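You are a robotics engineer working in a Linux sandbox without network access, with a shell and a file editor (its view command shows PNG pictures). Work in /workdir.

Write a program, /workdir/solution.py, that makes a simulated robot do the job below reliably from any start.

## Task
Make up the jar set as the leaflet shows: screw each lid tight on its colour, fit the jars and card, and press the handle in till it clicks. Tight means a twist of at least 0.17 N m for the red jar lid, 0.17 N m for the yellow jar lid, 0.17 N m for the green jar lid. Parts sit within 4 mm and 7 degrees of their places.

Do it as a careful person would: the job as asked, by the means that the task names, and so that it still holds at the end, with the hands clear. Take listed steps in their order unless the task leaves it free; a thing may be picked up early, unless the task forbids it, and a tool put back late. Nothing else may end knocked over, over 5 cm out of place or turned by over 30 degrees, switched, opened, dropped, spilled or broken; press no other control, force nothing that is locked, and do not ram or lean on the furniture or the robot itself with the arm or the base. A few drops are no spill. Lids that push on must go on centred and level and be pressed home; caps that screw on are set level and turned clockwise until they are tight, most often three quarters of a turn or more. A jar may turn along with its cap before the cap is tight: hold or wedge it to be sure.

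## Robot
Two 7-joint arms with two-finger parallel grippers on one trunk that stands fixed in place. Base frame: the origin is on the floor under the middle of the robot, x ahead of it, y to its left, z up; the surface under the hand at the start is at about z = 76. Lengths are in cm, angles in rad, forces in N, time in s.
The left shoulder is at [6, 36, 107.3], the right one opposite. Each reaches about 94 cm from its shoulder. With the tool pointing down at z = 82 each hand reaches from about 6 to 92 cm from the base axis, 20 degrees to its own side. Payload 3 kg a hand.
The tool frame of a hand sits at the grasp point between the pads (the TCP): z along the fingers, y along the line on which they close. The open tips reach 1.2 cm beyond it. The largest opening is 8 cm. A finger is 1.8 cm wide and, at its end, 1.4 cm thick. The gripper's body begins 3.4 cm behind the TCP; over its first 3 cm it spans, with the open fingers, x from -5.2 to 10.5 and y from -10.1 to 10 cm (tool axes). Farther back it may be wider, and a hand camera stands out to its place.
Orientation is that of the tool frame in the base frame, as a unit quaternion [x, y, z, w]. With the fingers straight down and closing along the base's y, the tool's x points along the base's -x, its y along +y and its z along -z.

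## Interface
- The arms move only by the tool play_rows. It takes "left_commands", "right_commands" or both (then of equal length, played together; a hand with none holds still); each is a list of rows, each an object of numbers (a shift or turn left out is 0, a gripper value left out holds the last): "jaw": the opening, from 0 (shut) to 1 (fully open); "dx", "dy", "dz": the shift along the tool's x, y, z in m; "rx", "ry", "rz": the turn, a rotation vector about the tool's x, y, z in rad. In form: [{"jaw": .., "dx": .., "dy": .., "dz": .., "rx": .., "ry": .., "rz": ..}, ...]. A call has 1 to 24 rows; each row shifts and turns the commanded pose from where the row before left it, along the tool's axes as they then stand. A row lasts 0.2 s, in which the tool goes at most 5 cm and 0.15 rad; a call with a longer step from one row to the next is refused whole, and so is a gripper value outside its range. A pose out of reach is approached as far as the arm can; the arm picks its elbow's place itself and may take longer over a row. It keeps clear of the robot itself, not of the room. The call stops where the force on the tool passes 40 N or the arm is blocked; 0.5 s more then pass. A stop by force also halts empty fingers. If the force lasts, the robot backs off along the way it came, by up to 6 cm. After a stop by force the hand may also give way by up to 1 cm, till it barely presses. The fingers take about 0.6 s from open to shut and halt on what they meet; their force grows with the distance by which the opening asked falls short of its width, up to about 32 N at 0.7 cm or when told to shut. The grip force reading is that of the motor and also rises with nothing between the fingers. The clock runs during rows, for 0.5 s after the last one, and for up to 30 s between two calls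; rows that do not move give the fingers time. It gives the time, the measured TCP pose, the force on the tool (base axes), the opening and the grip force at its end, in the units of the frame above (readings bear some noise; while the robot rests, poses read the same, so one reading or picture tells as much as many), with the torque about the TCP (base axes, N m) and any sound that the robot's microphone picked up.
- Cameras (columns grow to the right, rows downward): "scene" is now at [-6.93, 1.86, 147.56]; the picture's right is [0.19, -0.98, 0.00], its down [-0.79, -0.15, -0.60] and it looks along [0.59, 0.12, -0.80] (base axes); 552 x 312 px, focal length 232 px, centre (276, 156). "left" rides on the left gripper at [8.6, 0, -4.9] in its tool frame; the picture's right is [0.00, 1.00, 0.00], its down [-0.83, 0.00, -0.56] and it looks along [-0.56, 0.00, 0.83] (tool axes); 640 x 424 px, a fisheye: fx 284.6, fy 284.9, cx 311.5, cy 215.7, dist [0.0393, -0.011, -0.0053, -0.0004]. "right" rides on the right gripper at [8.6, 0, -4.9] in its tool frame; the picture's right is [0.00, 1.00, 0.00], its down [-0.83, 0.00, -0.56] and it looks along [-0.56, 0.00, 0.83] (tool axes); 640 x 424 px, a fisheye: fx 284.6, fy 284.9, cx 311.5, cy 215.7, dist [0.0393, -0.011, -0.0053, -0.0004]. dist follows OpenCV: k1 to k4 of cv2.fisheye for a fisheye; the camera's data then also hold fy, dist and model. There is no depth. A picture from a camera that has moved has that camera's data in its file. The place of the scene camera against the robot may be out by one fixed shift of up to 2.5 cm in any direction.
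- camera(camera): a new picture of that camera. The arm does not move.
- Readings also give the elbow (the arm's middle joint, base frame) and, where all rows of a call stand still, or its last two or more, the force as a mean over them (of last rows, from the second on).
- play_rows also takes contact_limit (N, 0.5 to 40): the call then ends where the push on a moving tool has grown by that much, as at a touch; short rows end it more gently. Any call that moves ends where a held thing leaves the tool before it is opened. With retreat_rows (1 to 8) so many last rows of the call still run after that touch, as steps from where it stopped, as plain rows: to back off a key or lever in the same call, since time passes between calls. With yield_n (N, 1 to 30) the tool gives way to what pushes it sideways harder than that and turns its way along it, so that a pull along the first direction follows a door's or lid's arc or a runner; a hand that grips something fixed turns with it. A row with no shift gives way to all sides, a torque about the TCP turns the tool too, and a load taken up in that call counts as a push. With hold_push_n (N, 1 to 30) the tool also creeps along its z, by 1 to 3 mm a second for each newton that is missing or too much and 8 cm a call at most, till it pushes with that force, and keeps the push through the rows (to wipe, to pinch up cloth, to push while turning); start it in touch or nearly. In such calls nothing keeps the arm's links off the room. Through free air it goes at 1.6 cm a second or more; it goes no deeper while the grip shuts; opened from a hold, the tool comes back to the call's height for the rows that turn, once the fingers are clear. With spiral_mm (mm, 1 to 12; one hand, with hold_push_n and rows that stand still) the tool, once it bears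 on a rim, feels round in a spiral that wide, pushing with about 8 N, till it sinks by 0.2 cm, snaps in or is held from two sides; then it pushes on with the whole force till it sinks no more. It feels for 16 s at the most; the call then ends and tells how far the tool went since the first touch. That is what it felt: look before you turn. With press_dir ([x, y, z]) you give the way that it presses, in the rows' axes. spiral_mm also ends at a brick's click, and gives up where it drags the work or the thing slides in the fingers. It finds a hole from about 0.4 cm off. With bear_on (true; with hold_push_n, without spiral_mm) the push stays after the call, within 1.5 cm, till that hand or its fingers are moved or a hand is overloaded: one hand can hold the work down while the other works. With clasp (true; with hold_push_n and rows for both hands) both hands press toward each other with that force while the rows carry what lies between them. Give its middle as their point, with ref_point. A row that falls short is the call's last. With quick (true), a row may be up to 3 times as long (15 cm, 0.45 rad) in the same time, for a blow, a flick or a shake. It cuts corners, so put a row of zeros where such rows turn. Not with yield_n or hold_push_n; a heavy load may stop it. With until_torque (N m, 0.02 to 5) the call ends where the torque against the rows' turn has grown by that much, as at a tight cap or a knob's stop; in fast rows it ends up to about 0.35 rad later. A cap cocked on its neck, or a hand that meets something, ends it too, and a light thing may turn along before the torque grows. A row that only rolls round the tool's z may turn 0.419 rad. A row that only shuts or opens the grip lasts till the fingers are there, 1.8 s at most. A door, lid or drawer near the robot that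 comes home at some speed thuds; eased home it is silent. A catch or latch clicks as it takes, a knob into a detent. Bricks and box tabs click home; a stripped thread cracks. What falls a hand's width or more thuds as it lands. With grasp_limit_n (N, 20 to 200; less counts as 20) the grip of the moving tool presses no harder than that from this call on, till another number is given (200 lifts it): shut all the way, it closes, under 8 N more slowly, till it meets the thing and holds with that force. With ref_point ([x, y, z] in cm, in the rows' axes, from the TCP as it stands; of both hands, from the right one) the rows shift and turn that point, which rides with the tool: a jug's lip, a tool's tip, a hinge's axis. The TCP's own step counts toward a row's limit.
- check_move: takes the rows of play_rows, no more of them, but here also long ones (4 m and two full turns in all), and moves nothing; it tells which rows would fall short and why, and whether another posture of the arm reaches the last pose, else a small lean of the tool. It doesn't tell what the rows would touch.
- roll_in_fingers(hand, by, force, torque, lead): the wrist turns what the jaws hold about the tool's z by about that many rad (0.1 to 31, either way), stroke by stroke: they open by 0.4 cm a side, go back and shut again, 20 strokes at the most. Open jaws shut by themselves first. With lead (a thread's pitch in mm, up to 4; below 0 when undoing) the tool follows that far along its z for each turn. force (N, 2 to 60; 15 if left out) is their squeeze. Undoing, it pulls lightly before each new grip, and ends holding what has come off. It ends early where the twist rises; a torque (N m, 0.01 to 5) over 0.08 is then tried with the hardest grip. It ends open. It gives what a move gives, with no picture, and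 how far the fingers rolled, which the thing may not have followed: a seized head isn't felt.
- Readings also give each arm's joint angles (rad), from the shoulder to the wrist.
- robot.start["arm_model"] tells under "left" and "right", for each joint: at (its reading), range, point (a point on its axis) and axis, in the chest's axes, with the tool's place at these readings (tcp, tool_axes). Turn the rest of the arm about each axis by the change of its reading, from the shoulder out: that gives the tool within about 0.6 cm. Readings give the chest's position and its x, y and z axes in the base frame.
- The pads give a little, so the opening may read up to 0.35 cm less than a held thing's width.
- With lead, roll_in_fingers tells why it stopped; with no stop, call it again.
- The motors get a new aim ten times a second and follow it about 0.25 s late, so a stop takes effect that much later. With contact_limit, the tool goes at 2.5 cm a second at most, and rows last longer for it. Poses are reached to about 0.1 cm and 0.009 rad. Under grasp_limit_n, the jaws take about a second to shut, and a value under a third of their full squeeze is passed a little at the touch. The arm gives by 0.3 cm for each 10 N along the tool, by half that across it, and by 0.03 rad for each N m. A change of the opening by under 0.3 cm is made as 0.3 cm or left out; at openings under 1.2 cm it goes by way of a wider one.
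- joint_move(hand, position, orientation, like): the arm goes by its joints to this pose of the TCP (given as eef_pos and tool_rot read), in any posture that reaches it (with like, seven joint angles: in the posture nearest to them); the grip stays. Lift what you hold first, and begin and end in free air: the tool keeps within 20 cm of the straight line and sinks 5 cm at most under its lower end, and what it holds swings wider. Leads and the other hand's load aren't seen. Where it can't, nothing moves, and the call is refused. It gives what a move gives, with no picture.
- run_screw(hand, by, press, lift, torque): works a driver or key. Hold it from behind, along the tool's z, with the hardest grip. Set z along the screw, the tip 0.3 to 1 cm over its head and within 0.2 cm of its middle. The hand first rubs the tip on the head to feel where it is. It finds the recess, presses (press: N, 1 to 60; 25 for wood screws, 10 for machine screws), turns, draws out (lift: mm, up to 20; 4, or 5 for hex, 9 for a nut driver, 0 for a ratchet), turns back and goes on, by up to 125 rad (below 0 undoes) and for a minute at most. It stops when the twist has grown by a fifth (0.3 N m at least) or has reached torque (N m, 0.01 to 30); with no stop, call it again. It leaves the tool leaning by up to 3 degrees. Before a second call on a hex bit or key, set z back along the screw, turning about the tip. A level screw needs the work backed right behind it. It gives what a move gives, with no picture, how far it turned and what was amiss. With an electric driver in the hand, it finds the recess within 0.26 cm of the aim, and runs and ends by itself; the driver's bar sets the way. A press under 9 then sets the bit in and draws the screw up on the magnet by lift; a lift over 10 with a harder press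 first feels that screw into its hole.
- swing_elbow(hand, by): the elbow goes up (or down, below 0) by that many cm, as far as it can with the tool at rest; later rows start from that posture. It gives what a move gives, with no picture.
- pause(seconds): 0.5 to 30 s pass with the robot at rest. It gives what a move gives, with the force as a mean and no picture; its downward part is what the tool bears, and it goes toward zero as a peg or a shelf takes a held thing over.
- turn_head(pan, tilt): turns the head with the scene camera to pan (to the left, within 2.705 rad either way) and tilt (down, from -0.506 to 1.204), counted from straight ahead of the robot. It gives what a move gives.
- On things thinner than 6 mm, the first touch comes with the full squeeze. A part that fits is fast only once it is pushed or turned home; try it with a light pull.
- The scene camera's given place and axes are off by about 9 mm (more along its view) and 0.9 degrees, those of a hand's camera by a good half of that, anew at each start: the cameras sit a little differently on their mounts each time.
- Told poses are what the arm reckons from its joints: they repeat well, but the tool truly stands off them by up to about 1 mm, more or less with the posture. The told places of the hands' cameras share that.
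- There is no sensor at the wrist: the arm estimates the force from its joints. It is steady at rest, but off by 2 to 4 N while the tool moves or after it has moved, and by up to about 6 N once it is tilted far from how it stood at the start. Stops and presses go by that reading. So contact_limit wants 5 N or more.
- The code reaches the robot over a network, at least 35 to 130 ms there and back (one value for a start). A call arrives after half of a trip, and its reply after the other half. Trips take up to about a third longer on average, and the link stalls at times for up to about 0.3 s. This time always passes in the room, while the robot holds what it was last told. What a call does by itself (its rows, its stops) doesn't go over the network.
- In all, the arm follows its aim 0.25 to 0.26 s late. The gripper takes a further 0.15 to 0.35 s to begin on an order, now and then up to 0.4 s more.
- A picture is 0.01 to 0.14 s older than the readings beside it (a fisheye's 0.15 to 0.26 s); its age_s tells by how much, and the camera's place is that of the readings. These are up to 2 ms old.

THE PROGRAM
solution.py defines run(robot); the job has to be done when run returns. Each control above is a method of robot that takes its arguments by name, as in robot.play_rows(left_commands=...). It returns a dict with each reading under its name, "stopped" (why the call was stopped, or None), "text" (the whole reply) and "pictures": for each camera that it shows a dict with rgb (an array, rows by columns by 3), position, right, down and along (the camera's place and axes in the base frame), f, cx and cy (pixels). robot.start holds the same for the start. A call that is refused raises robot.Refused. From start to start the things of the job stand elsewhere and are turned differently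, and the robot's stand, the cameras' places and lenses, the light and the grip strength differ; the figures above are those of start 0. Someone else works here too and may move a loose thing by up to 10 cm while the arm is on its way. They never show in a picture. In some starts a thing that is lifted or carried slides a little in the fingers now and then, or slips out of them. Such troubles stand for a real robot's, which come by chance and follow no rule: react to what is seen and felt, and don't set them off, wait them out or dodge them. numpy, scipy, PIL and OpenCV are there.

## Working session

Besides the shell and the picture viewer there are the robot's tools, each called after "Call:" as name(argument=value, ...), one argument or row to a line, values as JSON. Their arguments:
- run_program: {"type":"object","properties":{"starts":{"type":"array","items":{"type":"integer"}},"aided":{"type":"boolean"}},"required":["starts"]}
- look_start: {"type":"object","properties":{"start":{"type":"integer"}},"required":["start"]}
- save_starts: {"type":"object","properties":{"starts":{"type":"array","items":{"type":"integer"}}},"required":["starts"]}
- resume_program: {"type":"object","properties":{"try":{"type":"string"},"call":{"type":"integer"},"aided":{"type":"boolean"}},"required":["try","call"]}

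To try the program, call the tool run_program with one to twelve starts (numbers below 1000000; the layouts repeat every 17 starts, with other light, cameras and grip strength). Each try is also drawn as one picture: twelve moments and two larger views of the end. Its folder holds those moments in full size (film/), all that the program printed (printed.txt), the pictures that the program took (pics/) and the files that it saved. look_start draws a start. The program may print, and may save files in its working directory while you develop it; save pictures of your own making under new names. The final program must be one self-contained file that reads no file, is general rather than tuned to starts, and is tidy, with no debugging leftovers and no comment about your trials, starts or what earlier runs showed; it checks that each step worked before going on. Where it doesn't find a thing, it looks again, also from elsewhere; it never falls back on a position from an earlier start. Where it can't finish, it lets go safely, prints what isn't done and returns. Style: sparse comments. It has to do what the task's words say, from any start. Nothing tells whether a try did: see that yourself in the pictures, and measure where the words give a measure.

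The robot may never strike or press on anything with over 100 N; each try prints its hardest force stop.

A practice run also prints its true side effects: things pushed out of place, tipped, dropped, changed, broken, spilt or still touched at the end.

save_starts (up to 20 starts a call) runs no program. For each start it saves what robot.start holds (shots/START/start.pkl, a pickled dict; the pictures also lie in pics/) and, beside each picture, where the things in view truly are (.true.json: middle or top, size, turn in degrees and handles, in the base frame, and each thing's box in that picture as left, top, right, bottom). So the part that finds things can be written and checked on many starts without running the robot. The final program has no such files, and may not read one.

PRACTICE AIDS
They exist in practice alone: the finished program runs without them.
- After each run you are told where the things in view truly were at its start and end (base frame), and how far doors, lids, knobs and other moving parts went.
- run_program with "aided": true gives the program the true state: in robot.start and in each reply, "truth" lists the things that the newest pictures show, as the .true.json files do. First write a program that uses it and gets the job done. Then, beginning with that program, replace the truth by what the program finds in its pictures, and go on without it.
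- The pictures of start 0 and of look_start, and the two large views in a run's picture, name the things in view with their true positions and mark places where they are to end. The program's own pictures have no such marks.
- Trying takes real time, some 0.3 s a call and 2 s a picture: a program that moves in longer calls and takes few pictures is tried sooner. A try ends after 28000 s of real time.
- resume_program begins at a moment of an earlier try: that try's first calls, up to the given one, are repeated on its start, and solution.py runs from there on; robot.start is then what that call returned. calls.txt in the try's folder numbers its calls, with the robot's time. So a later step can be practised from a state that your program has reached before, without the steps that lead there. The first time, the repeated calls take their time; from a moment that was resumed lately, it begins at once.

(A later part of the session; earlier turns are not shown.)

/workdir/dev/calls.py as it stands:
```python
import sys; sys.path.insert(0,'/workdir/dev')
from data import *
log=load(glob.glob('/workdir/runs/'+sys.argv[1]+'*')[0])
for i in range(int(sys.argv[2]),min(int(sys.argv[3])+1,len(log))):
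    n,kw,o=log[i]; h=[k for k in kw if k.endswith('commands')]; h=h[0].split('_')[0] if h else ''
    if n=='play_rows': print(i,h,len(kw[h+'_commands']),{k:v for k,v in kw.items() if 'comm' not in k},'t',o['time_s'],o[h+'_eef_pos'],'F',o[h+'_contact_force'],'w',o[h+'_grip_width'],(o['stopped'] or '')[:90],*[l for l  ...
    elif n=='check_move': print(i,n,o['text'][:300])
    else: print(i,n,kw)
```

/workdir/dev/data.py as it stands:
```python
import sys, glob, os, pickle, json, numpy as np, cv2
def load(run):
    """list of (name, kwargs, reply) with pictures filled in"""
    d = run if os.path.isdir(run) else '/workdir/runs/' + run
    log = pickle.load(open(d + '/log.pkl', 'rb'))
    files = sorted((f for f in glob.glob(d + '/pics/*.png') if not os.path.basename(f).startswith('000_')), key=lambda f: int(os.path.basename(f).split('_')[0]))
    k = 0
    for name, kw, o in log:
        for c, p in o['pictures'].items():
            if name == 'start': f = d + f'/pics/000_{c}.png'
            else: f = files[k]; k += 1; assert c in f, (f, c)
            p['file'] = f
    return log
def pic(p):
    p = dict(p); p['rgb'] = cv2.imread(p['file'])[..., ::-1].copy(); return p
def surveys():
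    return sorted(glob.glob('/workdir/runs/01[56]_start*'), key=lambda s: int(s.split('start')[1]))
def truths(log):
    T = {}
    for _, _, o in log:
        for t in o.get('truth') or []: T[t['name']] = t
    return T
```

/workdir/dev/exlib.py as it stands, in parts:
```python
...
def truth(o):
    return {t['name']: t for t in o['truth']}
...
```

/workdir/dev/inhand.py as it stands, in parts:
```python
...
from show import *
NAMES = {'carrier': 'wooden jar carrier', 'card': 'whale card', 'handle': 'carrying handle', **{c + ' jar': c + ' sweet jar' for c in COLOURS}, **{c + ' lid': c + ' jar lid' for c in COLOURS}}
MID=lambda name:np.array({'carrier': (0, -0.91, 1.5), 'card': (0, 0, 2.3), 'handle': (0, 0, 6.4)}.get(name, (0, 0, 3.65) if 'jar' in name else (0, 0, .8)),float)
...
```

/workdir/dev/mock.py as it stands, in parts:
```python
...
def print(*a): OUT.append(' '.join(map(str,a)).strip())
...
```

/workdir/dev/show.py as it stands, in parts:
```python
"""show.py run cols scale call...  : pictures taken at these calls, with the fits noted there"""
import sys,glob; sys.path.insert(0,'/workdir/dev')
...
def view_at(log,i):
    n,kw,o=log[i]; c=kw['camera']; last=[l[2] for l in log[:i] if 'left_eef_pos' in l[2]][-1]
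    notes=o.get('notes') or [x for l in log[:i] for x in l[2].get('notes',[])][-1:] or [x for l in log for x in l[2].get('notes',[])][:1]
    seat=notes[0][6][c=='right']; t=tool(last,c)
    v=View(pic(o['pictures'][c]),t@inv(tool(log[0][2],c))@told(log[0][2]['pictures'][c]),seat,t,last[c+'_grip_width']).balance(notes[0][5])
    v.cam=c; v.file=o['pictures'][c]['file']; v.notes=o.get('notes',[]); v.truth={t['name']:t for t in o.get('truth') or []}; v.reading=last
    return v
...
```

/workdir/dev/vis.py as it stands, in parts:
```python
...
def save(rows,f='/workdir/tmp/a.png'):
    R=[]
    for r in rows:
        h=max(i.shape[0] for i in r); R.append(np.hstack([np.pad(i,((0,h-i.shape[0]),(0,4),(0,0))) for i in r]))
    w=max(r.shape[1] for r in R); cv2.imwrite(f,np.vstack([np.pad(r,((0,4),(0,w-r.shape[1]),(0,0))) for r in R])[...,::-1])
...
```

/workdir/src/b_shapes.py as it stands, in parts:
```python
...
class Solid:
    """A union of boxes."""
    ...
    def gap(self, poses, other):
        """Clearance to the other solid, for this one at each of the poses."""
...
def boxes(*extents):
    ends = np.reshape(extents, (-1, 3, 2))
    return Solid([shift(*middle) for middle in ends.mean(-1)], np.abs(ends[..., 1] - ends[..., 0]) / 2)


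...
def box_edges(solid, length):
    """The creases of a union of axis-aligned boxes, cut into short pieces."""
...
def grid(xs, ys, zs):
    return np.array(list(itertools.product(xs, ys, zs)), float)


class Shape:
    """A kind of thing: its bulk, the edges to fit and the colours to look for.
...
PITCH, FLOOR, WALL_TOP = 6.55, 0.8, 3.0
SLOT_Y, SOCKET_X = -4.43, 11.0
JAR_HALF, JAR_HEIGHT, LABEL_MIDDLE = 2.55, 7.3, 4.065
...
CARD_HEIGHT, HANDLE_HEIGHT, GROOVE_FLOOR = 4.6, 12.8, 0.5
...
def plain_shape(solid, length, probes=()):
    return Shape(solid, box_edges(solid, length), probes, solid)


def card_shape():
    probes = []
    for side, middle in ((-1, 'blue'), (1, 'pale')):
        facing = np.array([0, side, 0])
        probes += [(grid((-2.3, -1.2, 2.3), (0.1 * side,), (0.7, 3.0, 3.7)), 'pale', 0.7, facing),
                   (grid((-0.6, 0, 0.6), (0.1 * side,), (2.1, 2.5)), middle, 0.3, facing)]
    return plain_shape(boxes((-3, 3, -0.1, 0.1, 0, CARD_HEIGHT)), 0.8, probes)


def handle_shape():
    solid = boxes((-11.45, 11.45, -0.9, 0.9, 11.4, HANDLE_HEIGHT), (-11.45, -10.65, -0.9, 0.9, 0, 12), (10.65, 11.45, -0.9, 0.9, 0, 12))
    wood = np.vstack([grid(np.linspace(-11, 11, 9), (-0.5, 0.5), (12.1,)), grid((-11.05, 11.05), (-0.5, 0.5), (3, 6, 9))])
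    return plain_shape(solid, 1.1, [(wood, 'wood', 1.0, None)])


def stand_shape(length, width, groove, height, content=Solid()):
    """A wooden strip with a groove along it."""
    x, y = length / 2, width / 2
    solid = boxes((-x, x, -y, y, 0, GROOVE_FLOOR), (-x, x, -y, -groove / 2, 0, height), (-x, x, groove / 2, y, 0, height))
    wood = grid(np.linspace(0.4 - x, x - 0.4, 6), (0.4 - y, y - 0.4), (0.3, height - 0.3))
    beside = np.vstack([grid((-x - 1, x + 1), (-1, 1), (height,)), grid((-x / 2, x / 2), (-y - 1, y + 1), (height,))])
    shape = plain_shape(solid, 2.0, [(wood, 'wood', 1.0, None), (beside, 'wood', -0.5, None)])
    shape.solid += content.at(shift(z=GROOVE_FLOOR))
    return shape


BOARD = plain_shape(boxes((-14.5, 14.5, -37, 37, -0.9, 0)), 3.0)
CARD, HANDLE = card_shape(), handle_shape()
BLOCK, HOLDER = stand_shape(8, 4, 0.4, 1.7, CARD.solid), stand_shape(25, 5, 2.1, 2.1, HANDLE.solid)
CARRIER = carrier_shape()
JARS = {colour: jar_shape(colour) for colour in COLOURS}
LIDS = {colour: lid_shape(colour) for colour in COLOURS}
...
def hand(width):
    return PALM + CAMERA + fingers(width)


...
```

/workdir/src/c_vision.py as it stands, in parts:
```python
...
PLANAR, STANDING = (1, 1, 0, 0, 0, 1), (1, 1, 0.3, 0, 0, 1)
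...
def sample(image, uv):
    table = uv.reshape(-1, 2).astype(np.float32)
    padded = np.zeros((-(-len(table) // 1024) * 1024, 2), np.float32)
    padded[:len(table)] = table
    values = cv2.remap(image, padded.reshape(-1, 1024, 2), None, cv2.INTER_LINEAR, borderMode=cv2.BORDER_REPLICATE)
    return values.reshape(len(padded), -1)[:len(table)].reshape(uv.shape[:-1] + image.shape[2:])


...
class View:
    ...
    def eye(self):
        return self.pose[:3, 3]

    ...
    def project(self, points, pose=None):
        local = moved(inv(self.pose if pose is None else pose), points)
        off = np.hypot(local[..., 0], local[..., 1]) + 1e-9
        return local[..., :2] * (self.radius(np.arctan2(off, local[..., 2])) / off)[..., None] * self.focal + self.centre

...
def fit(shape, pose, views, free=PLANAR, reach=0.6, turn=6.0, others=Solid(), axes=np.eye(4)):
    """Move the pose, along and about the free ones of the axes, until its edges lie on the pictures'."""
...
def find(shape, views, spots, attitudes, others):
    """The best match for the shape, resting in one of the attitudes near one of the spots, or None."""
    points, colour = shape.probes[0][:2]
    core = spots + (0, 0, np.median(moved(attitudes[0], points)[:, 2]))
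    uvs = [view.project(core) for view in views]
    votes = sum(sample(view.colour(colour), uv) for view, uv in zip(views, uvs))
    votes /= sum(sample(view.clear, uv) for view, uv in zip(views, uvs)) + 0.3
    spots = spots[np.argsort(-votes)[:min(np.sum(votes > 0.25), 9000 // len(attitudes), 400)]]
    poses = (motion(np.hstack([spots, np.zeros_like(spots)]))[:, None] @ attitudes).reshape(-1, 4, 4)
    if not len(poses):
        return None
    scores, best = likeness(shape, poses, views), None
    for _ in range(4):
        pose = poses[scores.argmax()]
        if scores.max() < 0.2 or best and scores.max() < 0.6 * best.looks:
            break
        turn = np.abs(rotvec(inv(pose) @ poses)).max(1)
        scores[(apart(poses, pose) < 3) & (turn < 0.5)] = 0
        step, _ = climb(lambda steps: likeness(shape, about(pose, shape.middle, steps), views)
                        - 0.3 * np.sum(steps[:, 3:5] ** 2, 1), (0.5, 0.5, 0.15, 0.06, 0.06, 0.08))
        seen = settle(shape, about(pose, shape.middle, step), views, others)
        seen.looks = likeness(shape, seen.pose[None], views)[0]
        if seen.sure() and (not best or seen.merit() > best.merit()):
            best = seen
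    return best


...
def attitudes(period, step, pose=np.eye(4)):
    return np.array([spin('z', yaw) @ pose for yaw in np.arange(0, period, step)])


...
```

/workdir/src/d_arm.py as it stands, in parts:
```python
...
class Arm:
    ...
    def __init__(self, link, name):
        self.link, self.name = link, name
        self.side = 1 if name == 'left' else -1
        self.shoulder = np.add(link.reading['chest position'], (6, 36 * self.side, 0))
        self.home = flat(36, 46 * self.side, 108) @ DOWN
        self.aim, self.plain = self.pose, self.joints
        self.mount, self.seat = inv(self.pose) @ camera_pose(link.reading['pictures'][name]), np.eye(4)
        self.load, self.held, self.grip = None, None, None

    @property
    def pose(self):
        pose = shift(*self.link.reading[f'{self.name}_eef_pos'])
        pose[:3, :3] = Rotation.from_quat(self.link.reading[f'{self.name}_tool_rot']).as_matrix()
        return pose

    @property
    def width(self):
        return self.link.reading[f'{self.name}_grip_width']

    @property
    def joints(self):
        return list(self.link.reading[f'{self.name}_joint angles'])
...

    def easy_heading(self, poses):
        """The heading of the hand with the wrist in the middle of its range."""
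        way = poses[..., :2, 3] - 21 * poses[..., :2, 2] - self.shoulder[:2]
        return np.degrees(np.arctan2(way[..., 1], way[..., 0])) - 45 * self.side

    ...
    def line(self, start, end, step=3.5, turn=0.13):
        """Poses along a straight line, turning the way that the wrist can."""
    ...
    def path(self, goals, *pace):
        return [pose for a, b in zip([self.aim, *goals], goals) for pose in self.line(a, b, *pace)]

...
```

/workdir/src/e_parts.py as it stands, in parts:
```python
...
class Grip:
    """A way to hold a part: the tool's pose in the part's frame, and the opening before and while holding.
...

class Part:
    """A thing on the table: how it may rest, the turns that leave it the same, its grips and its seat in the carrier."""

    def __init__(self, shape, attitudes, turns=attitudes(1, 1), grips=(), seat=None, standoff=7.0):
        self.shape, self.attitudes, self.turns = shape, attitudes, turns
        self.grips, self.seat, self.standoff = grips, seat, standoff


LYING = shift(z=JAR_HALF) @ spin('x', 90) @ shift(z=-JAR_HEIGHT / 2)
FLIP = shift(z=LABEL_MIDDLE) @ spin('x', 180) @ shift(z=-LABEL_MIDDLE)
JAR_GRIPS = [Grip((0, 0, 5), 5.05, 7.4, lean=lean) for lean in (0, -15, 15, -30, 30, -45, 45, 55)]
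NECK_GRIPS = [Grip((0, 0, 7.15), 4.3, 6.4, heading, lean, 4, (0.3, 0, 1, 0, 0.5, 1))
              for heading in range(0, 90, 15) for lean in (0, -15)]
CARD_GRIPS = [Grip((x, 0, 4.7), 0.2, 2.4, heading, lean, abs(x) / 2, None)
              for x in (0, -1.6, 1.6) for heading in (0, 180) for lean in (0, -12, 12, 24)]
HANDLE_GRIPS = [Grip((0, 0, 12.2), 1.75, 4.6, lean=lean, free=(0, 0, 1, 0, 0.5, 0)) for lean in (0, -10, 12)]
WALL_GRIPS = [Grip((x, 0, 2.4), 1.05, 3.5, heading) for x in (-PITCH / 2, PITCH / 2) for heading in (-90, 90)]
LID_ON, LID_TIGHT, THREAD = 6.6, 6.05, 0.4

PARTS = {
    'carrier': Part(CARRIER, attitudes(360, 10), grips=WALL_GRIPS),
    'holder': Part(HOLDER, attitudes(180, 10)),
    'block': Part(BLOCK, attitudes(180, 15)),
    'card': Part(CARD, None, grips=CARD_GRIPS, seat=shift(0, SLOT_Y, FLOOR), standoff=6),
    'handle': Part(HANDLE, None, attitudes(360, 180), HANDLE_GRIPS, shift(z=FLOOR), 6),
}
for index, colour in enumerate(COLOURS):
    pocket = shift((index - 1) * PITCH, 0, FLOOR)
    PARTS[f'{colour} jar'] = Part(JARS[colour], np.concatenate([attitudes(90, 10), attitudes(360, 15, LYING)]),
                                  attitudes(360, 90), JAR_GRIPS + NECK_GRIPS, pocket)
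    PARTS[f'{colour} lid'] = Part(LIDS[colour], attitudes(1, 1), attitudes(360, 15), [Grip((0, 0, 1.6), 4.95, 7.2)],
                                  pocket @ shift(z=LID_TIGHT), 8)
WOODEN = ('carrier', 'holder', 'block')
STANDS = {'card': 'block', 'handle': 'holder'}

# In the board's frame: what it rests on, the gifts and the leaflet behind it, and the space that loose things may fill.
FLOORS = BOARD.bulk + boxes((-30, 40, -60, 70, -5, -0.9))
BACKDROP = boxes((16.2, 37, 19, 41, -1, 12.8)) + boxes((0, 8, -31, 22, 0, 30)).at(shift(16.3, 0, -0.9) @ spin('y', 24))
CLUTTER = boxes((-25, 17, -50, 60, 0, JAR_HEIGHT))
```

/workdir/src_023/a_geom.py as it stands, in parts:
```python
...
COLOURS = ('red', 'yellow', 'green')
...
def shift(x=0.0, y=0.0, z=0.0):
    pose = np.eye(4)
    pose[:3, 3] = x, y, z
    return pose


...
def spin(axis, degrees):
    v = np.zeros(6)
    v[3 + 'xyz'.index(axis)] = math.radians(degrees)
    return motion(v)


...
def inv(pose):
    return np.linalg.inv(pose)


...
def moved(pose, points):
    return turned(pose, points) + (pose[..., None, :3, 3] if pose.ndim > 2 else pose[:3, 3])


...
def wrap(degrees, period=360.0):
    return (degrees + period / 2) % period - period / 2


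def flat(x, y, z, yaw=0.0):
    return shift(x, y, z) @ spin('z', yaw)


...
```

```bash
cd /workdir && python dev/calls.py 025_start113 538 545; python - <<'EOF'
import sys; sys.path.insert(0,'dev')
from show import *
log=load('runs/025_start113')
cams=[i for i,l in enumerate(log) if l[0]=='camera']
I=[]
for i in [c for c in cams if c>528][:9]+[c for c in cams if c<32][4:7]:
    v=view_at(log,i); t=v.truth.get('whale card')
    if not t: continue
    u=v.project(np.array([t['centre']]))[0].astype(int); im=cv2.copyMakeBorder(np.array(Image.open(v.file).convert('RGB')) if 'Image' in globals() else cv2.imread(v.file)[...,::-1],100,100,100,100,0)
    c=cv2.resize(im[u[1]+100-60:u[1]+100+60,u[0]+100-60:u[0]+100+60],None,fx=3,fy=3,interpolation=cv2.INTER_CUBIC).copy(); cv2.putText(c,str(i),(5,18),0,.6,(255,255,0),2); I.append(c)
    print(i,t)
save([I[k:k+4] for k in range(0,len(I),4)])
EOF
```

```text
538 left 3 {} t 714.8 [70.05, -8.41, 86.12] F [1.3, -0.9, 1.3] w 2.42 
539 left 5 {'contact_limit': 9} t 717.0 [70.08, -8.38, 82.13] F [0.2, -0.7, -0.1] w 2.42 
540 left 1 {} t 718.2 [70.08, -8.38, 82.14] F [0.2, -0.7, -0.1] w 0.17 
541 left 24 {} t 719.9 [70.37, -6.95, 96.17] F [1.6, 0.0, 0.9] w 0.0 stopped in row 6 (left hand): the held thing left the tool; the commanded pose is now the 
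542 left 21 {} t 724.7 [36.14, 46.09, 108.16] F [1.5, -0.4, 0.6] w 0.0 
543 pause {'seconds': 0.5}
544 right 16 {} t 729.6 [69.28, -12.35, 98.96] F [0.8, 1.3, -0.2] w 8.01 
545 pause {'seconds': 0.5}
530 {'name': 'whale card', 'centre': [70.1, -10.1, 79.7], 'size': [6.0, 0.2, 4.6], 'yaw': -90.0, 'tilt': 0, 'foot_top_z': [77.4, 82.0]}
534 {'name': 'whale card', 'centre': [70.1, -10.1, 79.7], 'size': [6.0, 0.2, 4.6], 'yaw': -90.0, 'tilt': 0, 'foot_top_z': [77.4, 82.0]}
537 {'name': 'whale card', 'centre': [70.1, -10.1, 79.7], 'size': [6.0, 0.2, 4.6], 'yaw': -90.0, 'tilt': 0, 'foot_top_z': [77.4, 82.0]}
546 {'name': 'whale card', 'centre': [66.9, -8.7, 78.1], 'size': [6.0, 0.2, 4.6], 'yaw': -90.0, 'tilt': 119, 'foot_top_z': [76.9, 79.4]}
549 {'name': 'whale card', 'centre': [66.9, -8.7, 78.1], 'size': [6.0, 0.2, 4.6], 'yaw': -90.0, 'tilt': 119, 'foot_top_z': [76.9, 79.4]}
553 {'name': 'whale card', 'centre': [66.9, -8.7, 78.1], 'size': [6.0, 0.2, 4.6], 'yaw': -90.0, 'tilt': 119, 'foot_top_z': [76.9, 79.4]}
562 {'name': 'whale card', 'centre': [66.9, -8.7, 78.1], 'size': [6.0, 0.2, 4.6], 'yaw': -90.0, 'tilt': 119, 'foot_top_z': [76.9, 79.4]}
565 {'name': 'whale card', 'centre': [66.9, -8.7, 78.1], 'size': [6.0, 0.2, 4.6], 'yaw': -90.0, 'tilt': 119, 'foot_top_z': [76.9, 79.4]}
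576 {'name': 'whale card', 'centre': [66.9, -8.7, 78.1], 'size': [6.0, 0.2, 4.6], 'yaw': -90.0, 'tilt': 119, 'foot_top_z': [76.9, 79.4]}
19 {'name': 'whale card', 'centre': [70.0, -10.0, 79.7], 'size': [6.0, 0.2, 4.6], 'yaw': -90.0, 'tilt': 0, 'foot_top_z': [77.4, 82.0]}
22 {'name': 'whale card', 'centre': [70.0, -10.0, 79.7], 'size': [6.0, 0.2, 4.6], 'yaw': -90.0, 'tilt': 0, 'foot_top_z': [77.4, 82.0]}
25 {'name': 'whale card', 'centre': [70.0, -10.0, 79.7], 'size': [6.0, 0.2, 4.6], 'yaw': -90.0, 'tilt': 0, 'foot_top_z': [77.4, 82.0]}
```

View /workdir/tmp/a.png

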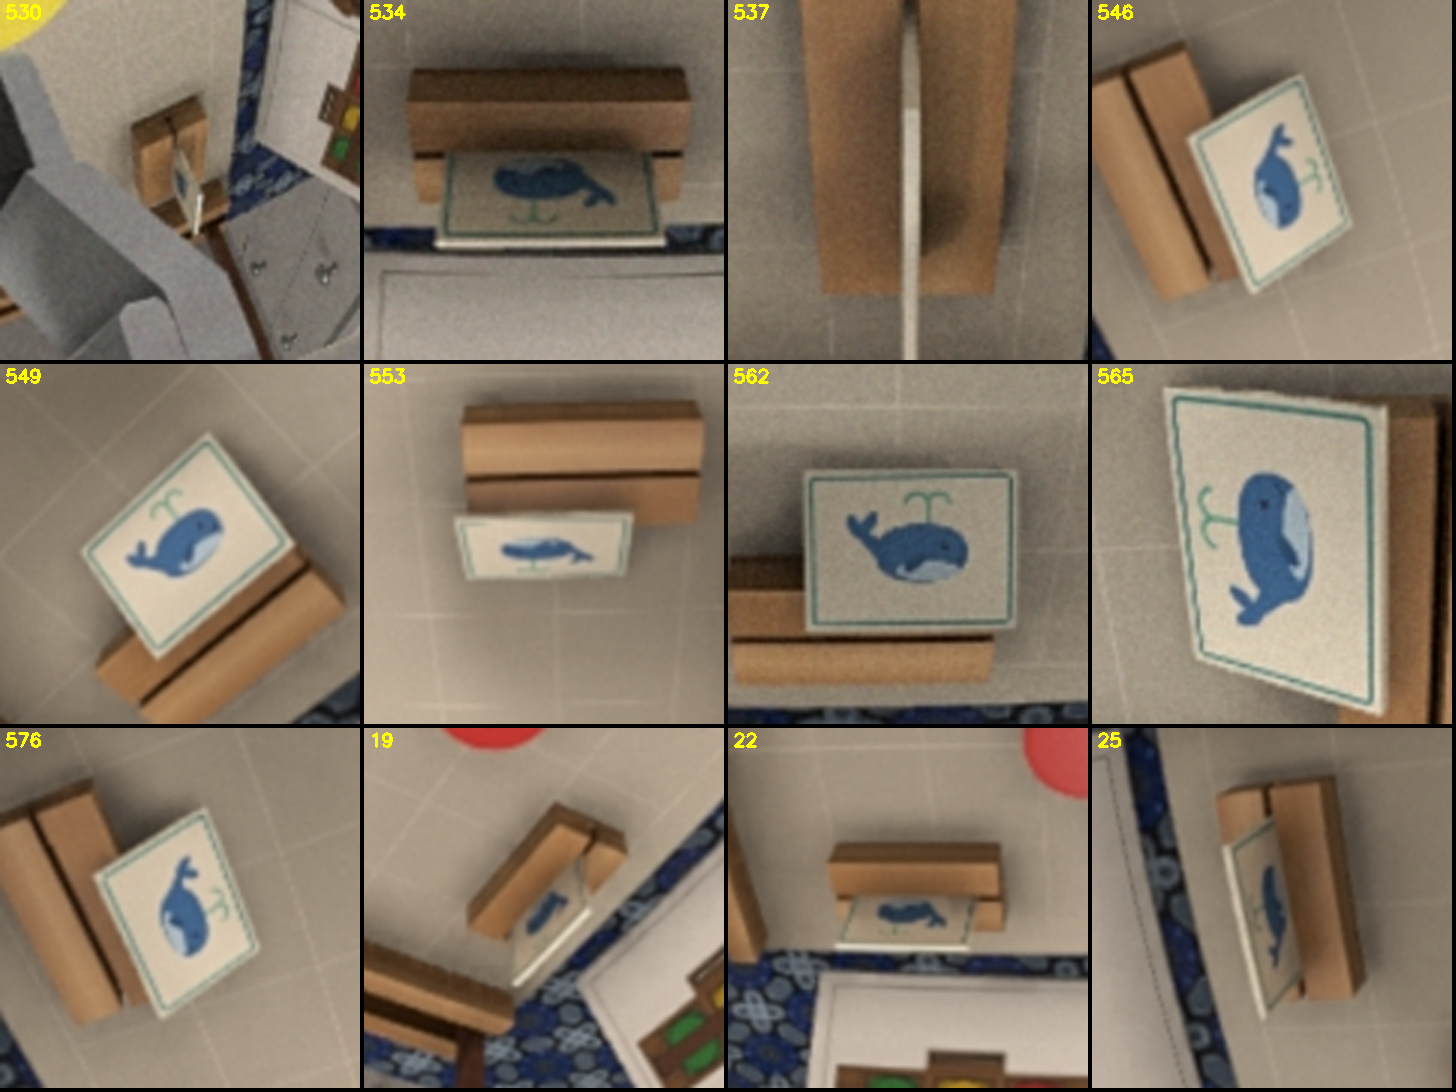

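```bash
cd /workdir && python - <<'EOF'
import sys; sys.path.insert(0,'dev')
from show import *
I=[]
def rect(v,P,side):
    xs,zs=np.meshgrid(np.linspace(-3.5,3.5,350),np.linspace(5.1,-.5,280))
    pts=np.stack([xs*-side,np.full_like(xs,.1*side),zs],-1)
    return np.clip(sample(v.rgb,v.project(moved(P,pts.reshape(-1,3)))).reshape(280,350,3)*1.2,0,255).astype(np.uint8)
best=[]
for d in sorted(glob.glob('runs/02[45]*')):
    log=load(d)
    for i,(n,kw,o) in enumerate(log):
        if n!='camera': continue
        t={t['name']:t for t in o.get('truth') or []}.get('whale card')
        if not t or t['tilt']>3: continue
        P=flat(*t['centre'],t['yaw'])@shift(z=-2.3); e=moved(inv(P),np.array(o['pictures'][kw['camera']]['position']))-(0,0,2.3)
        best.append((e[1]/np.linalg.norm(e)**3,d,i,P))
best.sort(key=lambda b:b[0])
for s,d,i,P in best[:4]+best[-4:]:
    v=view_at(load(d),i); im=np.ascontiguousarray(rect(v,P,np.sign(s))); cv2.putText(im,'%s %d side %d'%(d[-8:],i,np.sign(s)),(5,18),0,.5,(255,0,0),1); I.append(im)
log=load('runs/025_start113'); t=dict(centre=[66.9,-8.7,78.1])
P=shift(*t['centre'])@spin('y',-119)@spin('z',-90)@shift(z=-2.3)
for i in (546,549,562,565):
    v=view_at(log,i); s=fit(CARD,P,[v],PLANAR,.3,3); im=np.ascontiguousarray(rect(v,s.pose,1))
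    for k in range(-3,4): cv2.line(im,(175+50*k,0),(175+50*k,280),(255,0,0),1)
    for k in range(5): cv2.line(im,(0,255-50*k),(350,255-50*k),(255,0,0),1)
    I.append(im)
save([I[k:k+4] for k in range(0,len(I),4)])
EOF
```

```text
(no output)
```

View /workdir/tmp/a.png

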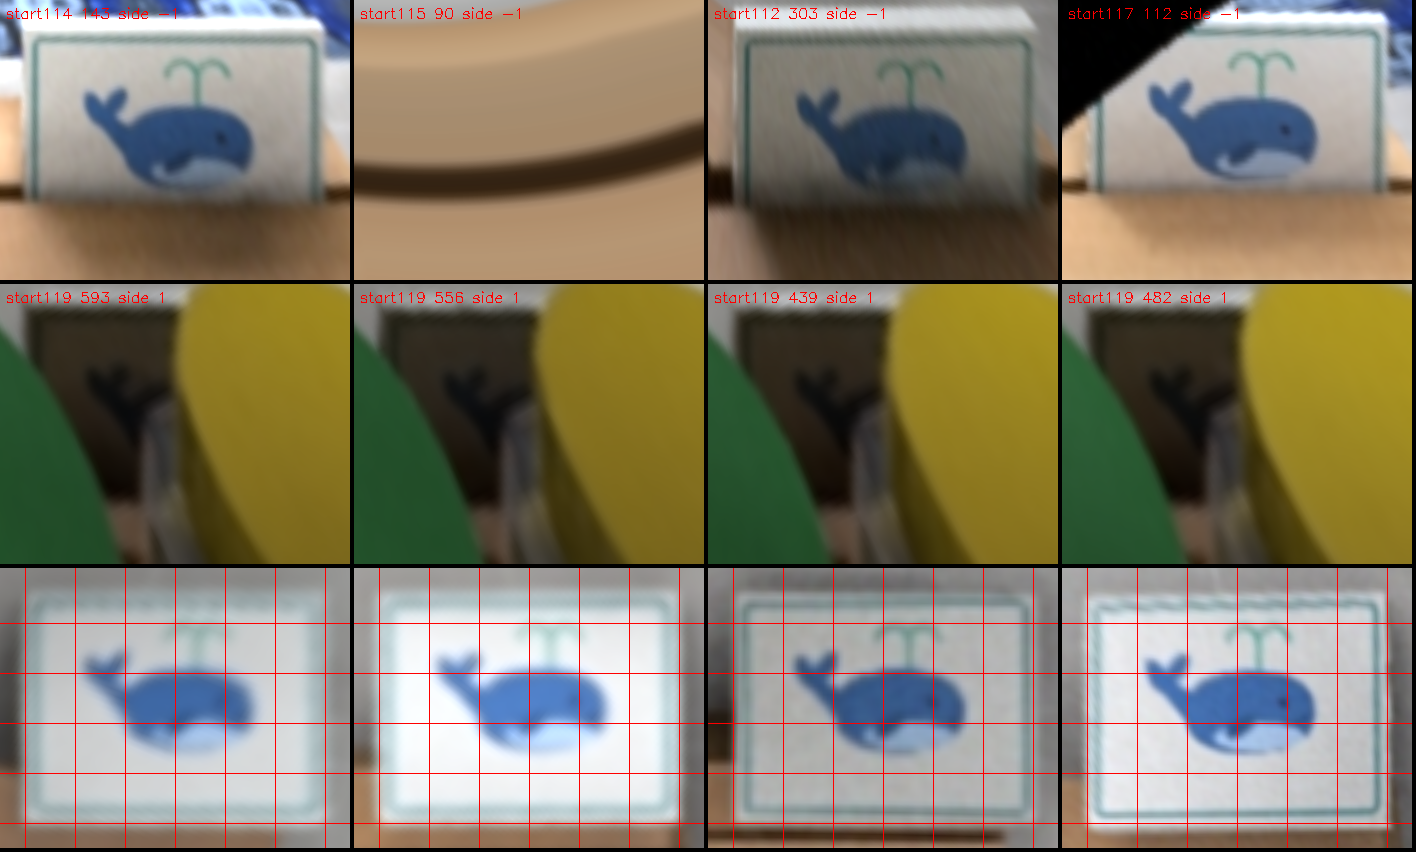

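```bash
cd /workdir && cp -r src src_025 && python - <<'EOF'
import sys; sys.path.insert(0,'dev')
from show import *
log=load('runs/025_start113')
P=shift(66.9,-8.7,78.1)@spin('y',-119)@spin('z',-90)@shift(z=-2.3)
xs,zs=np.meshgrid(np.arange(-3.5,3.5,.01),np.arange(5.1,-.5,-.01))
I=[]
for i in (549,562,565):
    v=view_at(log,i); s=fit(CARD,P,[v],PLANAR,.3,3)
    pts=np.stack([-xs,np.full_like(xs,.1),zs],-1)
    im=sample(v.rgb,v.project(moved(s.pose,pts.reshape(-1,3)))).reshape(*xs.shape,3)
    im=im/np.median(im[100:450,100:600],(0,1))*220
    g=im[...,0]
    # centre on the border line
    px=g[150:400].mean(0); pz=g[:,150:550].mean(1)
    l,r=40+px[40:110].argmin(),590+px[590:660].argmin(); t,b=40+pz[40:110].argmin(),450+pz[450:520].argmin()
    print(i,(l-350)/100,(r-350)/100,(510-t)/100,(510-b)/100)
    im=cv2.warpAffine(im,np.float32([[1,0,350-(l+r)/2],[0,1,280-(t+b)/2]]),(700,560)); I.append(im)
im=np.clip(np.mean(I[1:],0),0,255).astype(np.uint8)
m=((im[...,2].astype(int)-im[...,0]>30)&(im[...,2].astype(int)-im[...,1]>12)).astype(np.uint8); m[:120]=0; m[430:]=0; m[:,:120]=0; m[:,580:]=0
m=cv2.erode(m,np.ones((3,3)))
c=max(cv2.findContours(m,0,1)[0],key=len); p=cv2.approxPolyDP(c,6,True)[:,0]
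print([(round((x-350)/100,2),round((510-y)/100,2)) for x,y in p.tolist()])
im=np.ascontiguousarray(im); cv2.polylines(im,[p],True,(255,0,0),1); save([[im]])
EOF
```

```text
549 -3.1 3.09 4.7 -0.09
562 -3.1 2.89 4.7 0.21
565 -3.1 3.09 4.36 0.19
[(-1.77, 3.12), (-1.72, 2.82), (-1.13, 2.17), (-0.89, 1.76), (-0.4, 1.41), (0.08, 1.33), (0.94, 1.41), (1.41, 1.61), (1.68, 1.95), (1.69, 2.27), (1.54, 2.61), (0.98, 2.98), (0.36, 3.09), (-0.82, 2.82), (-0.89, 3.16), (-1.07, 3.32), (-1.35, 3.2), (-1.68, 3.22)]
```

View /workdir/tmp/a.png

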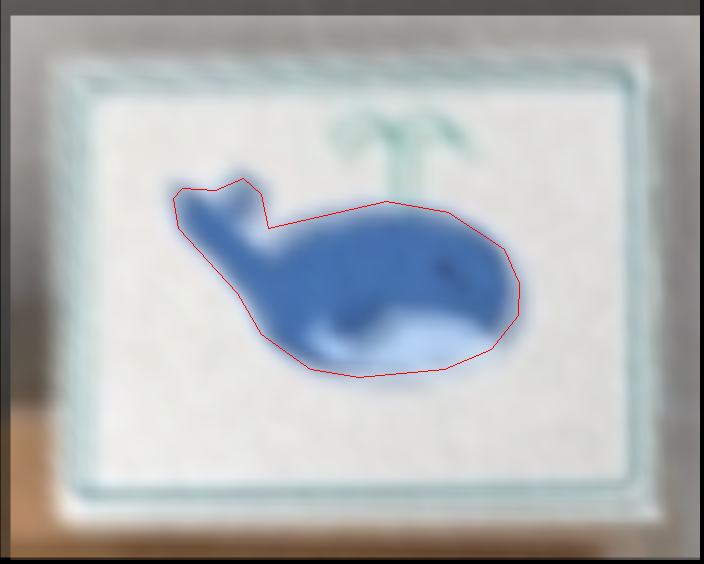

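```bash
cd /workdir && python - <<'EOF'
import sys; sys.path.insert(0,'dev')
from show import *
log=load('runs/025_start113')
P=shift(66.9,-8.7,78.1)@spin('y',-119)@spin('z',-90)@shift(z=-2.3)
xs,zs=np.meshgrid(np.arange(-3.5,3.5,.01),np.arange(5.1,-.5,-.01))
I=[]
for i in (562,565):
    v=view_at(log,i); s=fit(CARD,P,[v],PLANAR,.3,3)
    pts=np.stack([-xs,np.full_like(xs,.1),zs],-1)
    im=sample(v.rgb,v.project(moved(s.pose,pts.reshape(-1,3)))).reshape(*xs.shape,3)
    im=im/np.median(im[100:450,100:600],(0,1))*220
    g=cv2.GaussianBlur(im[...,1]-im[...,0],(0,0),2)
    def vl(a,b): return np.polyfit([150,280,410],[a+g[y-40:y+40,a:b].mean(0).argmax() for y in (150,280,410)],1)
    def hl(a,b): return np.polyfit([150,270,550],[a+g[a:b,x-40:x+40].mean(1).argmax() for x in (150,270,550)],1)
    def X(v,h): 
        y=(h[0]*v[1]+h[1])/(1-h[0]*v[0]); return v[0]*y+v[1],y
    L,R,T,B=vl(45,110),vl(590,660),hl(45,105),hl(460,515)
    c=np.float32([X(L,T),X(R,T),X(R,B),X(L,B)]); print(((c-(350,510))/100).round(2).tolist())
    H=cv2.getPerspectiveTransform(c,np.float32([(72,72),(628,72),(628,488),(72,488)]))
    im=np.clip(cv2.warpPerspective(im,H,(700,560)),0,255).astype(np.uint8)
    m=(im[...,0]<165).astype(np.uint8)|((im[...,2].astype(int)-im[...,0]>35)); m[:170]=0; m[430:]=0; m[:,:120]=0; m[:,580:]=0
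    m=cv2.morphologyEx(m.astype(np.uint8),cv2.MORPH_OPEN,np.ones((15,15)))
    c=max(cv2.findContours(m,0,1)[0],key=len); p=cv2.approxPolyDP(c,5,True)[:,0]
    print([(round((x-350)/100,2),round((510-y)/100,2)) for x,y in p.tolist()])
    im=np.ascontiguousarray(im); cv2.polylines(im,[p],True,(255,0,0),1); cv2.rectangle(im,(50,50),(650,510),(255,0,0)); I.append(im)
save([I])
EOF
```

```text
[[-2.78, -4.36], [2.86, -4.45], [2.91, -0.23], [-2.71, -0.24]]
[(-1.79, 3.03), (-1.68, 2.81), (-1.21, 2.31), (-0.91, 1.79), (-0.52, 1.5), (0.16, 1.4), (0.91, 1.48), (1.37, 1.69), (1.6, 2.01), (1.6, 2.43), (1.41, 2.75), (1.15, 2.93), (0.57, 3.15), (-0.02, 3.09), (-0.89, 2.79), (-0.98, 2.88), (-0.95, 3.39), (-1.14, 3.4), (-1.37, 3.27), (-1.73, 3.32)]
[[-2.81, -4.36], [2.79, -4.44], [2.83, -0.23], [-2.8, -0.19]]
[(-1.81, 3.23), (-1.72, 2.81), (-1.23, 2.3), (-0.9, 1.76), (-0.55, 1.51), (-0.21, 1.41), (0.9, 1.49), (1.41, 1.75), (1.58, 2.15), (1.52, 2.55), (1.3, 2.83), (0.99, 3.0), (0.33, 3.13), (-0.33, 3.04), (-0.93, 2.78), (-1.02, 2.85), (-0.94, 3.11), (-0.98, 3.36), (-1.2, 3.39), (-1.38, 3.24), (-1.75, 3.29)]
```

View /workdir/tmp/a.png

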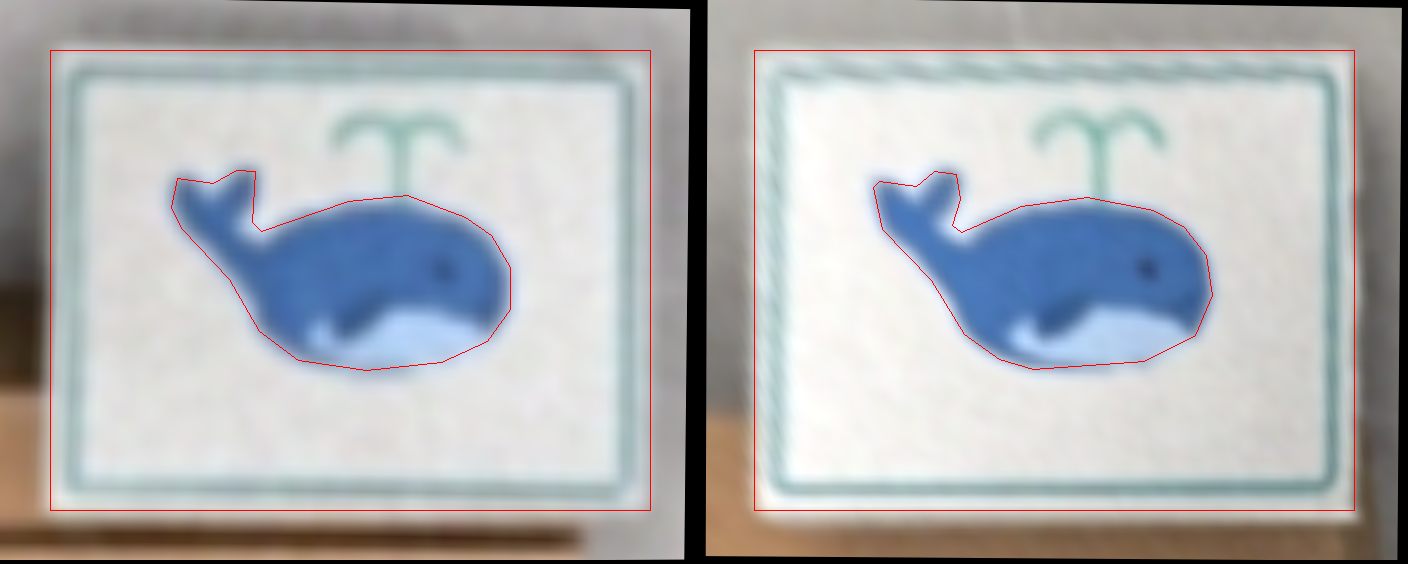

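```bash
cd /workdir && python - <<'EOF'
import re
def sub(f,a,b,cnt=1):
    s=open(f).read(); assert s.count(a)>=1,(f,a); s=s.replace(a,b) if cnt==0 else s.replace(a,b,cnt); open(f,'w').write(s)
def between(f,a,b,new):
    s=open(f).read(); i=s.index(a); j=s.index(b,i); open(f,'w').write(s[:i]+new+s[j:])

B='src/b_shapes.py'
between(B,'def card_shape():','def stand_shape(','''def card_shape():
    """The card has the same whale on both faces."""
    solid = boxes((-3, 3, -0.1, 0.1, 0, CARD_HEIGHT))
    tail, back, body, paper = (np.insert(points, 1, -0.1, 1) for points in (
        [(-0.45, 1.52), (-0.88, 1.82), (-1.2, 2.35), (-1.7, 2.87)],
        [(-0.9, 2.7), (-0.3, 2.98), (0.35, 3.06), (0.98, 2.94), (1.4, 2.62), (1.54, 2.1)],
        [(-0.6, 2.0), (-0.6, 2.5), (0, 2.3), (0, 2.75), (0.6, 2.7), (1.2, 2.3), (-1.1, 2.55), (-1.45, 2.95)],
        [(-1.5, 1.5), (-2.1, 2.2), (-0.5, 3.6), (1.6, 3.3), (2.1, 2.2), (1.7, 1.3), (0.3, 0.9)]))
    rim, whale = box_edges(solid, 0.8), np.array([*zip(tail, tail[1:]), *zip(back, back[1:])])
    edges, facing, probes = [rim], [(0, 0, 0)] * len(rim), []
    for side in (np.eye(4), spin('z', 180)):
        edges.append(moved(side, whale))
        facing += [-side[:3, 1]] * len(whale)
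        probes += [(moved(side, points), colour, weight, -side[:3, 1])
                   for points, colour, weight in ((body, 'blue', 0.7), (paper, 'blue', -0.6), (paper, 'pale', 0.3))]
    return Shape(solid, np.concatenate(edges), probes, solid, facing, np.any(facing, 1))


def handle_shape():
    solid = boxes((-11.45, 11.45, -0.9, 0.9, 11.4, HANDLE_HEIGHT),
                  (-11.45, -10.65, -0.9, 0.9, 0, 12), (10.65, 11.45, -0.9, 0.9, 0, 12))
    wood = np.vstack([grid(np.linspace(-11, 11, 9), (-0.5, 0.5), (12.1,)), grid((-11.05, 11.05), (-0.5, 0.5), (3, 6, 9))])
    beside = np.vstack([grid((-8, -4, 0, 4, 8), (0,), (9, 15.2)), grid((-13.5, -8.6, 8.6, 13.5), (0,), (7,))])
    return plain_shape(solid, 1.1, [(wood, 'wood', 1.0, None), (beside, 'wood', -0.25, None)])


''')

C='src/c_vision.py'
sub(C,"min(np.sum(votes > 0.25), 9000 // len(attitudes), 400)","min(np.sum(votes > 0.25), 15000 // len(attitudes), 450)")

D='src/d_arm.py'
sub(D,"        self.load, self.held, self.grip = None, None, None\n","        self.load, self.held, self.grip = None, None, None\n        self.twists = [0.25] * 3\n")
sub(D,'''    def easy_heading(self, poses):''','''    @property
    def push(self):
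        return self.link.reading[f'{self.name}_contact_force'][2]

    def easy_heading(self, poses):''')

E='src/e_parts.py'
between(E,'class Part:','WOODEN =','''class Part:
    """A thing on the table.

    rests are the groups of attitudes in which it may be found, turns those that leave it the same,
    and seat is its place in the carrier.
    """

    def __init__(self, shape, rests, turns=attitudes(1, 1), grips=(), seat=None, standoff=7.0):
        self.shape, self.rests, self.turns = shape, rests, turns
        self.grips, self.seat, self.standoff = grips, seat, standoff


LYING = shift(z=JAR_HALF) @ spin('x', 90) @ shift(z=-JAR_HEIGHT / 2)
FLIP = shift(z=LABEL_MIDDLE) @ spin('x', 180) @ shift(z=-LABEL_MIDDLE)
FACE_UP = spin('x', -90) @ shift(z=-CARD_HEIGHT / 2)
CARD_RESTS = [attitudes(360, 15, shift(z=z) @ FACE_UP) for z in (0.1, 1.8)]
CARD_RESTS += [np.concatenate([attitudes(360, 15, shift(z=z) @ spin('x', lean) @ turn @ FACE_UP) for turn in attitudes(360, 90)])
               for z, lean in ((1.2, 26), (2.0, 52), (2.5, 82))]
HANDLE_RESTS = [attitudes(360, 10, shift(z=z) @ spin('x', lean) @ shift(z=-12.1))
                for z, lean in ((0.9, 90), (2.9, 80), (6.0, 64), (9.0, 47), (11.4, 25), (12.3, 0))]

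JAR_GRIPS = [Grip((0, 0, 5), 5.05, 7.4, lean=lean) for lean in (0, -15, 15, -30, 30, -45, 45, 55)]
NECK_GRIPS = [Grip((0, 0, 7.15), 4.3, 6.4, heading, lean, 4, (0.3, 0, 1, 0, 0.5, 1))
              for heading in range(0, 90, 15) for lean in (0, -15)]
CARD_GRIPS = [Grip((x, 0, 4.7), 0.2, 2.4, heading, lean, abs(x) / 2, None)
              for x in (0, -1.6, 1.6) for heading in (0, 180) for lean in (0, -12, 12, 24)]
BAR_GRIPS = [Grip((0, 0, 12.2), 1.75, 4.6, lean=lean, free=(0, 0, 1, 0, 0.5, 0)) for lean in (0, -10, 12)]
POST_GRIPS = [Grip((x, -0.85, 7.8), 0.78, 3.2, 90, -48) for x in (-11.05, 11.05)]
WALL_GRIPS = [Grip((x, 0, 2.4), 1.05, 3.5, heading) for x in (-PITCH / 2, PITCH / 2) for heading in (-90, 90)]
LID_ON, LID_TIGHT, THREAD = 6.6, 6.05, 0.4

PARTS = {
    'carrier': Part(CARRIER, [attitudes(360, 10)]),
    'holder': Part(HOLDER, [attitudes(180, 10)]),
    'block': Part(BLOCK, [attitudes(180, 15)]),
    'card': Part(CARD, CARD_RESTS, grips=CARD_GRIPS, seat=shift(0, SLOT_Y, FLOOR), standoff=6),
    'handle': Part(HANDLE, HANDLE_RESTS, attitudes(360, 180), BAR_GRIPS, shift(z=FLOOR), 6),
}
for index, colour in enumerate(COLOURS):
    pocket = shift((index - 1) * PITCH, 0, FLOOR)
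    PARTS[f'{colour} jar'] = Part(JARS[colour], [np.concatenate([attitudes(90, 10), attitudes(360, 15, LYING)])],
                                  attitudes(360, 90), JAR_GRIPS + NECK_GRIPS, pocket)
    PARTS[f'{colour} lid'] = Part(LIDS[colour], [attitudes(1, 1)], attitudes(360, 15), [Grip((0, 0, 1.6), 4.95, 7.2)],
                                  pocket @ shift(z=LID_TIGHT), 8)
''')
EOF
python - <<'EOF'
import sys,glob
for f in sorted(glob.glob('/workdir/src/[a-e]_*.py')): exec(compile(open(f).read(),f,'exec'))
np.set_printoptions(precision=2,suppress=True)
for lean in (-48,48):
  for h in (90,-90):
    g=Grip((11.05,-0.85,7.8),.78,3.2,h,lean)
    L=shift(z=.9)@spin('x',-90)   # -y up
    print(lean,h,'z',g.pose[:3,2],'x',g.pose[:3,0],'lying floor gap',hand(3.2).gap(L@g.pose,boxes((-50,50,-50,50,-5,0))),'upright',hand(3.2).gap(g.pose,boxes((-50,50,-50,50,-5,0))),'bar gap',hand(3.2).gap(g.pose,Solid(HANDLE.solid.frames[:1],HANDLE.solid.halves[:1])),hand(.8).gap(g.pose,Solid(HANDLE.solid.frames[:1],HANDLE.solid.halves[:1])))
EOF
```

```text
-48 90 z [ 0.    0.74 -0.67] x [-0.   -0.67 -0.74] lying floor gap [0.26] upright [2.78] bar gap [0.82] [0.82]
-48 -90 z [ 0.   -0.74 -0.67] x [-0.    0.67 -0.74] lying floor gap [-5.7] upright [2.78] bar gap [-0.7] [-0.7]
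48 90 z [-0.   -0.74 -0.67] x [-0.   -0.67  0.74] lying floor gap [-5.7] upright [6.33] bar gap [-0.7] [-0.7]
48 -90 z [-0.    0.74 -0.67] x [-0.    0.67  0.74] lying floor gap [-2.13] upright [6.33] bar gap [1.] [1.]
```

```bash
cd /workdir && cat > dev/endtruth.py <<'EOF'
import sys,glob; sys.path.insert(0,'/workdir/dev')
from show import *
for d in [d for r in sys.argv[1:] for d in sorted(glob.glob('/workdir/runs/'+r+'*'))]:
    log=load(d); T={}
    for n,kw,o in log:
        for t in o.get('truth') or []: T[t['name']]=t
    if not T: continue
    c=T['wooden jar carrier']; C=flat(*c['centre'],c['yaw'])@shift(0,.91,-1.5)
    f=lambda n:' '.join('%.2f'%v for v in moved(inv(C),np.array(T[n]['centre'])))+' t%d y%d'%(T[n]['tilt'],wrap(T[n]['yaw']-c['yaw'],90))
    print(d[-12:],'card',f('whale card'),'| handle',f('carrying handle'),'|',[f(k+' sweet jar').split(' ',2)[2] for k in COLOURS])
EOF
python dev/endtruth.py 023 024 025
```

```text
s/023_start0 card -0.08 -4.63 3.10 t4 y0 | handle -0.02 -0.02 7.20 t0 y0 | ['4.40 t0 y-4', '4.40 t0 y-5', '4.40 t0 y-3']
s/023_start5 card 0.04 -4.43 3.10 t0 y0 | handle 28.61 -19.12 6.90 t0 y-34 | ['4.40 t0 y1', '4.40 t0 y4', '4.40 t0 y-5']
024_start104 card -0.12 -4.42 3.10 t0 y0 | handle -0.05 -0.01 7.20 t0 y0 | ['4.40 t0 y-5', '4.40 t0 y-4', '4.40 t0 y-5']
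024_start105 card -17.48 17.35 2.80 t0 y12 | handle -11.44 30.29 6.90 t0 y12 | ['4.40 t0 y0', '4.40 t0 y0', '4.40 t0 y1']
024_start106 card -0.08 -4.55 3.10 t4 y0 | handle 0.02 0.09 7.20 t0 y0 | ['4.40 t0 y-4', '4.40 t0 y3', '4.40 t0 y-4']
024_start107 card 11.87 -21.86 2.80 t0 y5 | handle 4.41 -34.05 6.90 t0 y5 | ['4.40 t180 y-1', '4.40 t0 y0', '4.40 t0 y0']
024_start110 card -0.11 -4.43 3.10 t0 y0 | handle -0.03 0.11 7.20 t0 y0 | ['4.40 t0 y-5', '4.40 t0 y-4', '4.40 t0 y-4']
024_start111 card -0.14 -4.34 3.10 t0 y0 | handle -0.01 0.09 7.20 t0 y0 | ['4.40 t0 y-6', '4.40 t0 y5', '4.40 t0 y-5']
025_start103 card -0.03 -4.38 3.10 t0 y0 | handle 0.02 0.01 7.20 t0 y0 | ['4.40 t0 y-1', '4.40 t0 y3', '4.40 t0 y-4']
025_start109 card 0.06 -4.52 3.10 t4 y0 | handle -0.10 0.01 7.20 t0 y0 | ['4.40 t0 y-2', '4.40 t0 y-5', '4.40 t0 y-3']
025_start112 card -0.07 -4.51 3.10 t4 y0 | handle -0.03 0.09 7.20 t0 y0 | ['4.40 t0 y-4', '4.40 t0 y-5', '4.40 t0 y-4']
025_start113 card -23.47 -18.38 1.20 t119 y29 | handle -37.33 -20.00 6.90 t0 y29 | ['4.40 t0 y-3', '4.40 t0 y1', '4.40 t0 y-4']
025_start114 card 0.15 -4.39 3.70 t12 y1 | handle 52.19 -20.25 6.90 t0 y-16 | ['4.40 t0 y1', '4.40 t0 y-4', '4.40 t0 y-5']
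025_start115 card -0.01 -4.52 3.10 t4 y0 | handle 0.05 0.09 7.20 t0 y0 | ['4.40 t0 y-5', '4.40 t0 y-4', '4.40 t0 y-4']
025_start116 card 0.12 -4.41 3.10 t0 y0 | handle 0.07 0.09 7.20 t0 y0 | ['4.40 t0 y-4', '4.40 t0 y-5', '4.40 t0 y-5']
025_start117 card 0.05 -4.36 3.10 t0 y0 | handle -0.04 0.04 7.20 t0 y0 | ['4.40 t0 y-4', '4.40 t0 y-4', '4.40 t0 y-5']
025_start118 card 0.06 -4.48 3.10 t0 y0 | handle 0.07 0.01 7.20 t0 y0 | ['4.40 t0 y-4', '4.40 t0 y4', '4.40 t0 y-4']
025_start119 card -0.00 -4.41 3.10 t0 y0 | handle 32.30 -3.31 6.90 t0 y0 | ['4.40 t0 y-5', '4.40 t0 y-4', '4.40 t0 y-1']
025_start122 card 0.17 -4.40 3.10 t0 y0 | handle 0.04 0.04 7.20 t0 y1 | ['4.40 t0 y-4', '4.40 t0 y-4', '4.40 t0 y-4']
025_start124 card -0.04 -4.53 3.10 t3 y0 | handle 9.98 -73.87 -76.00 t90 y-22 | ['4.40 t0 y1', '4.40 t0 y-3', '4.40 t0 y-5']
```

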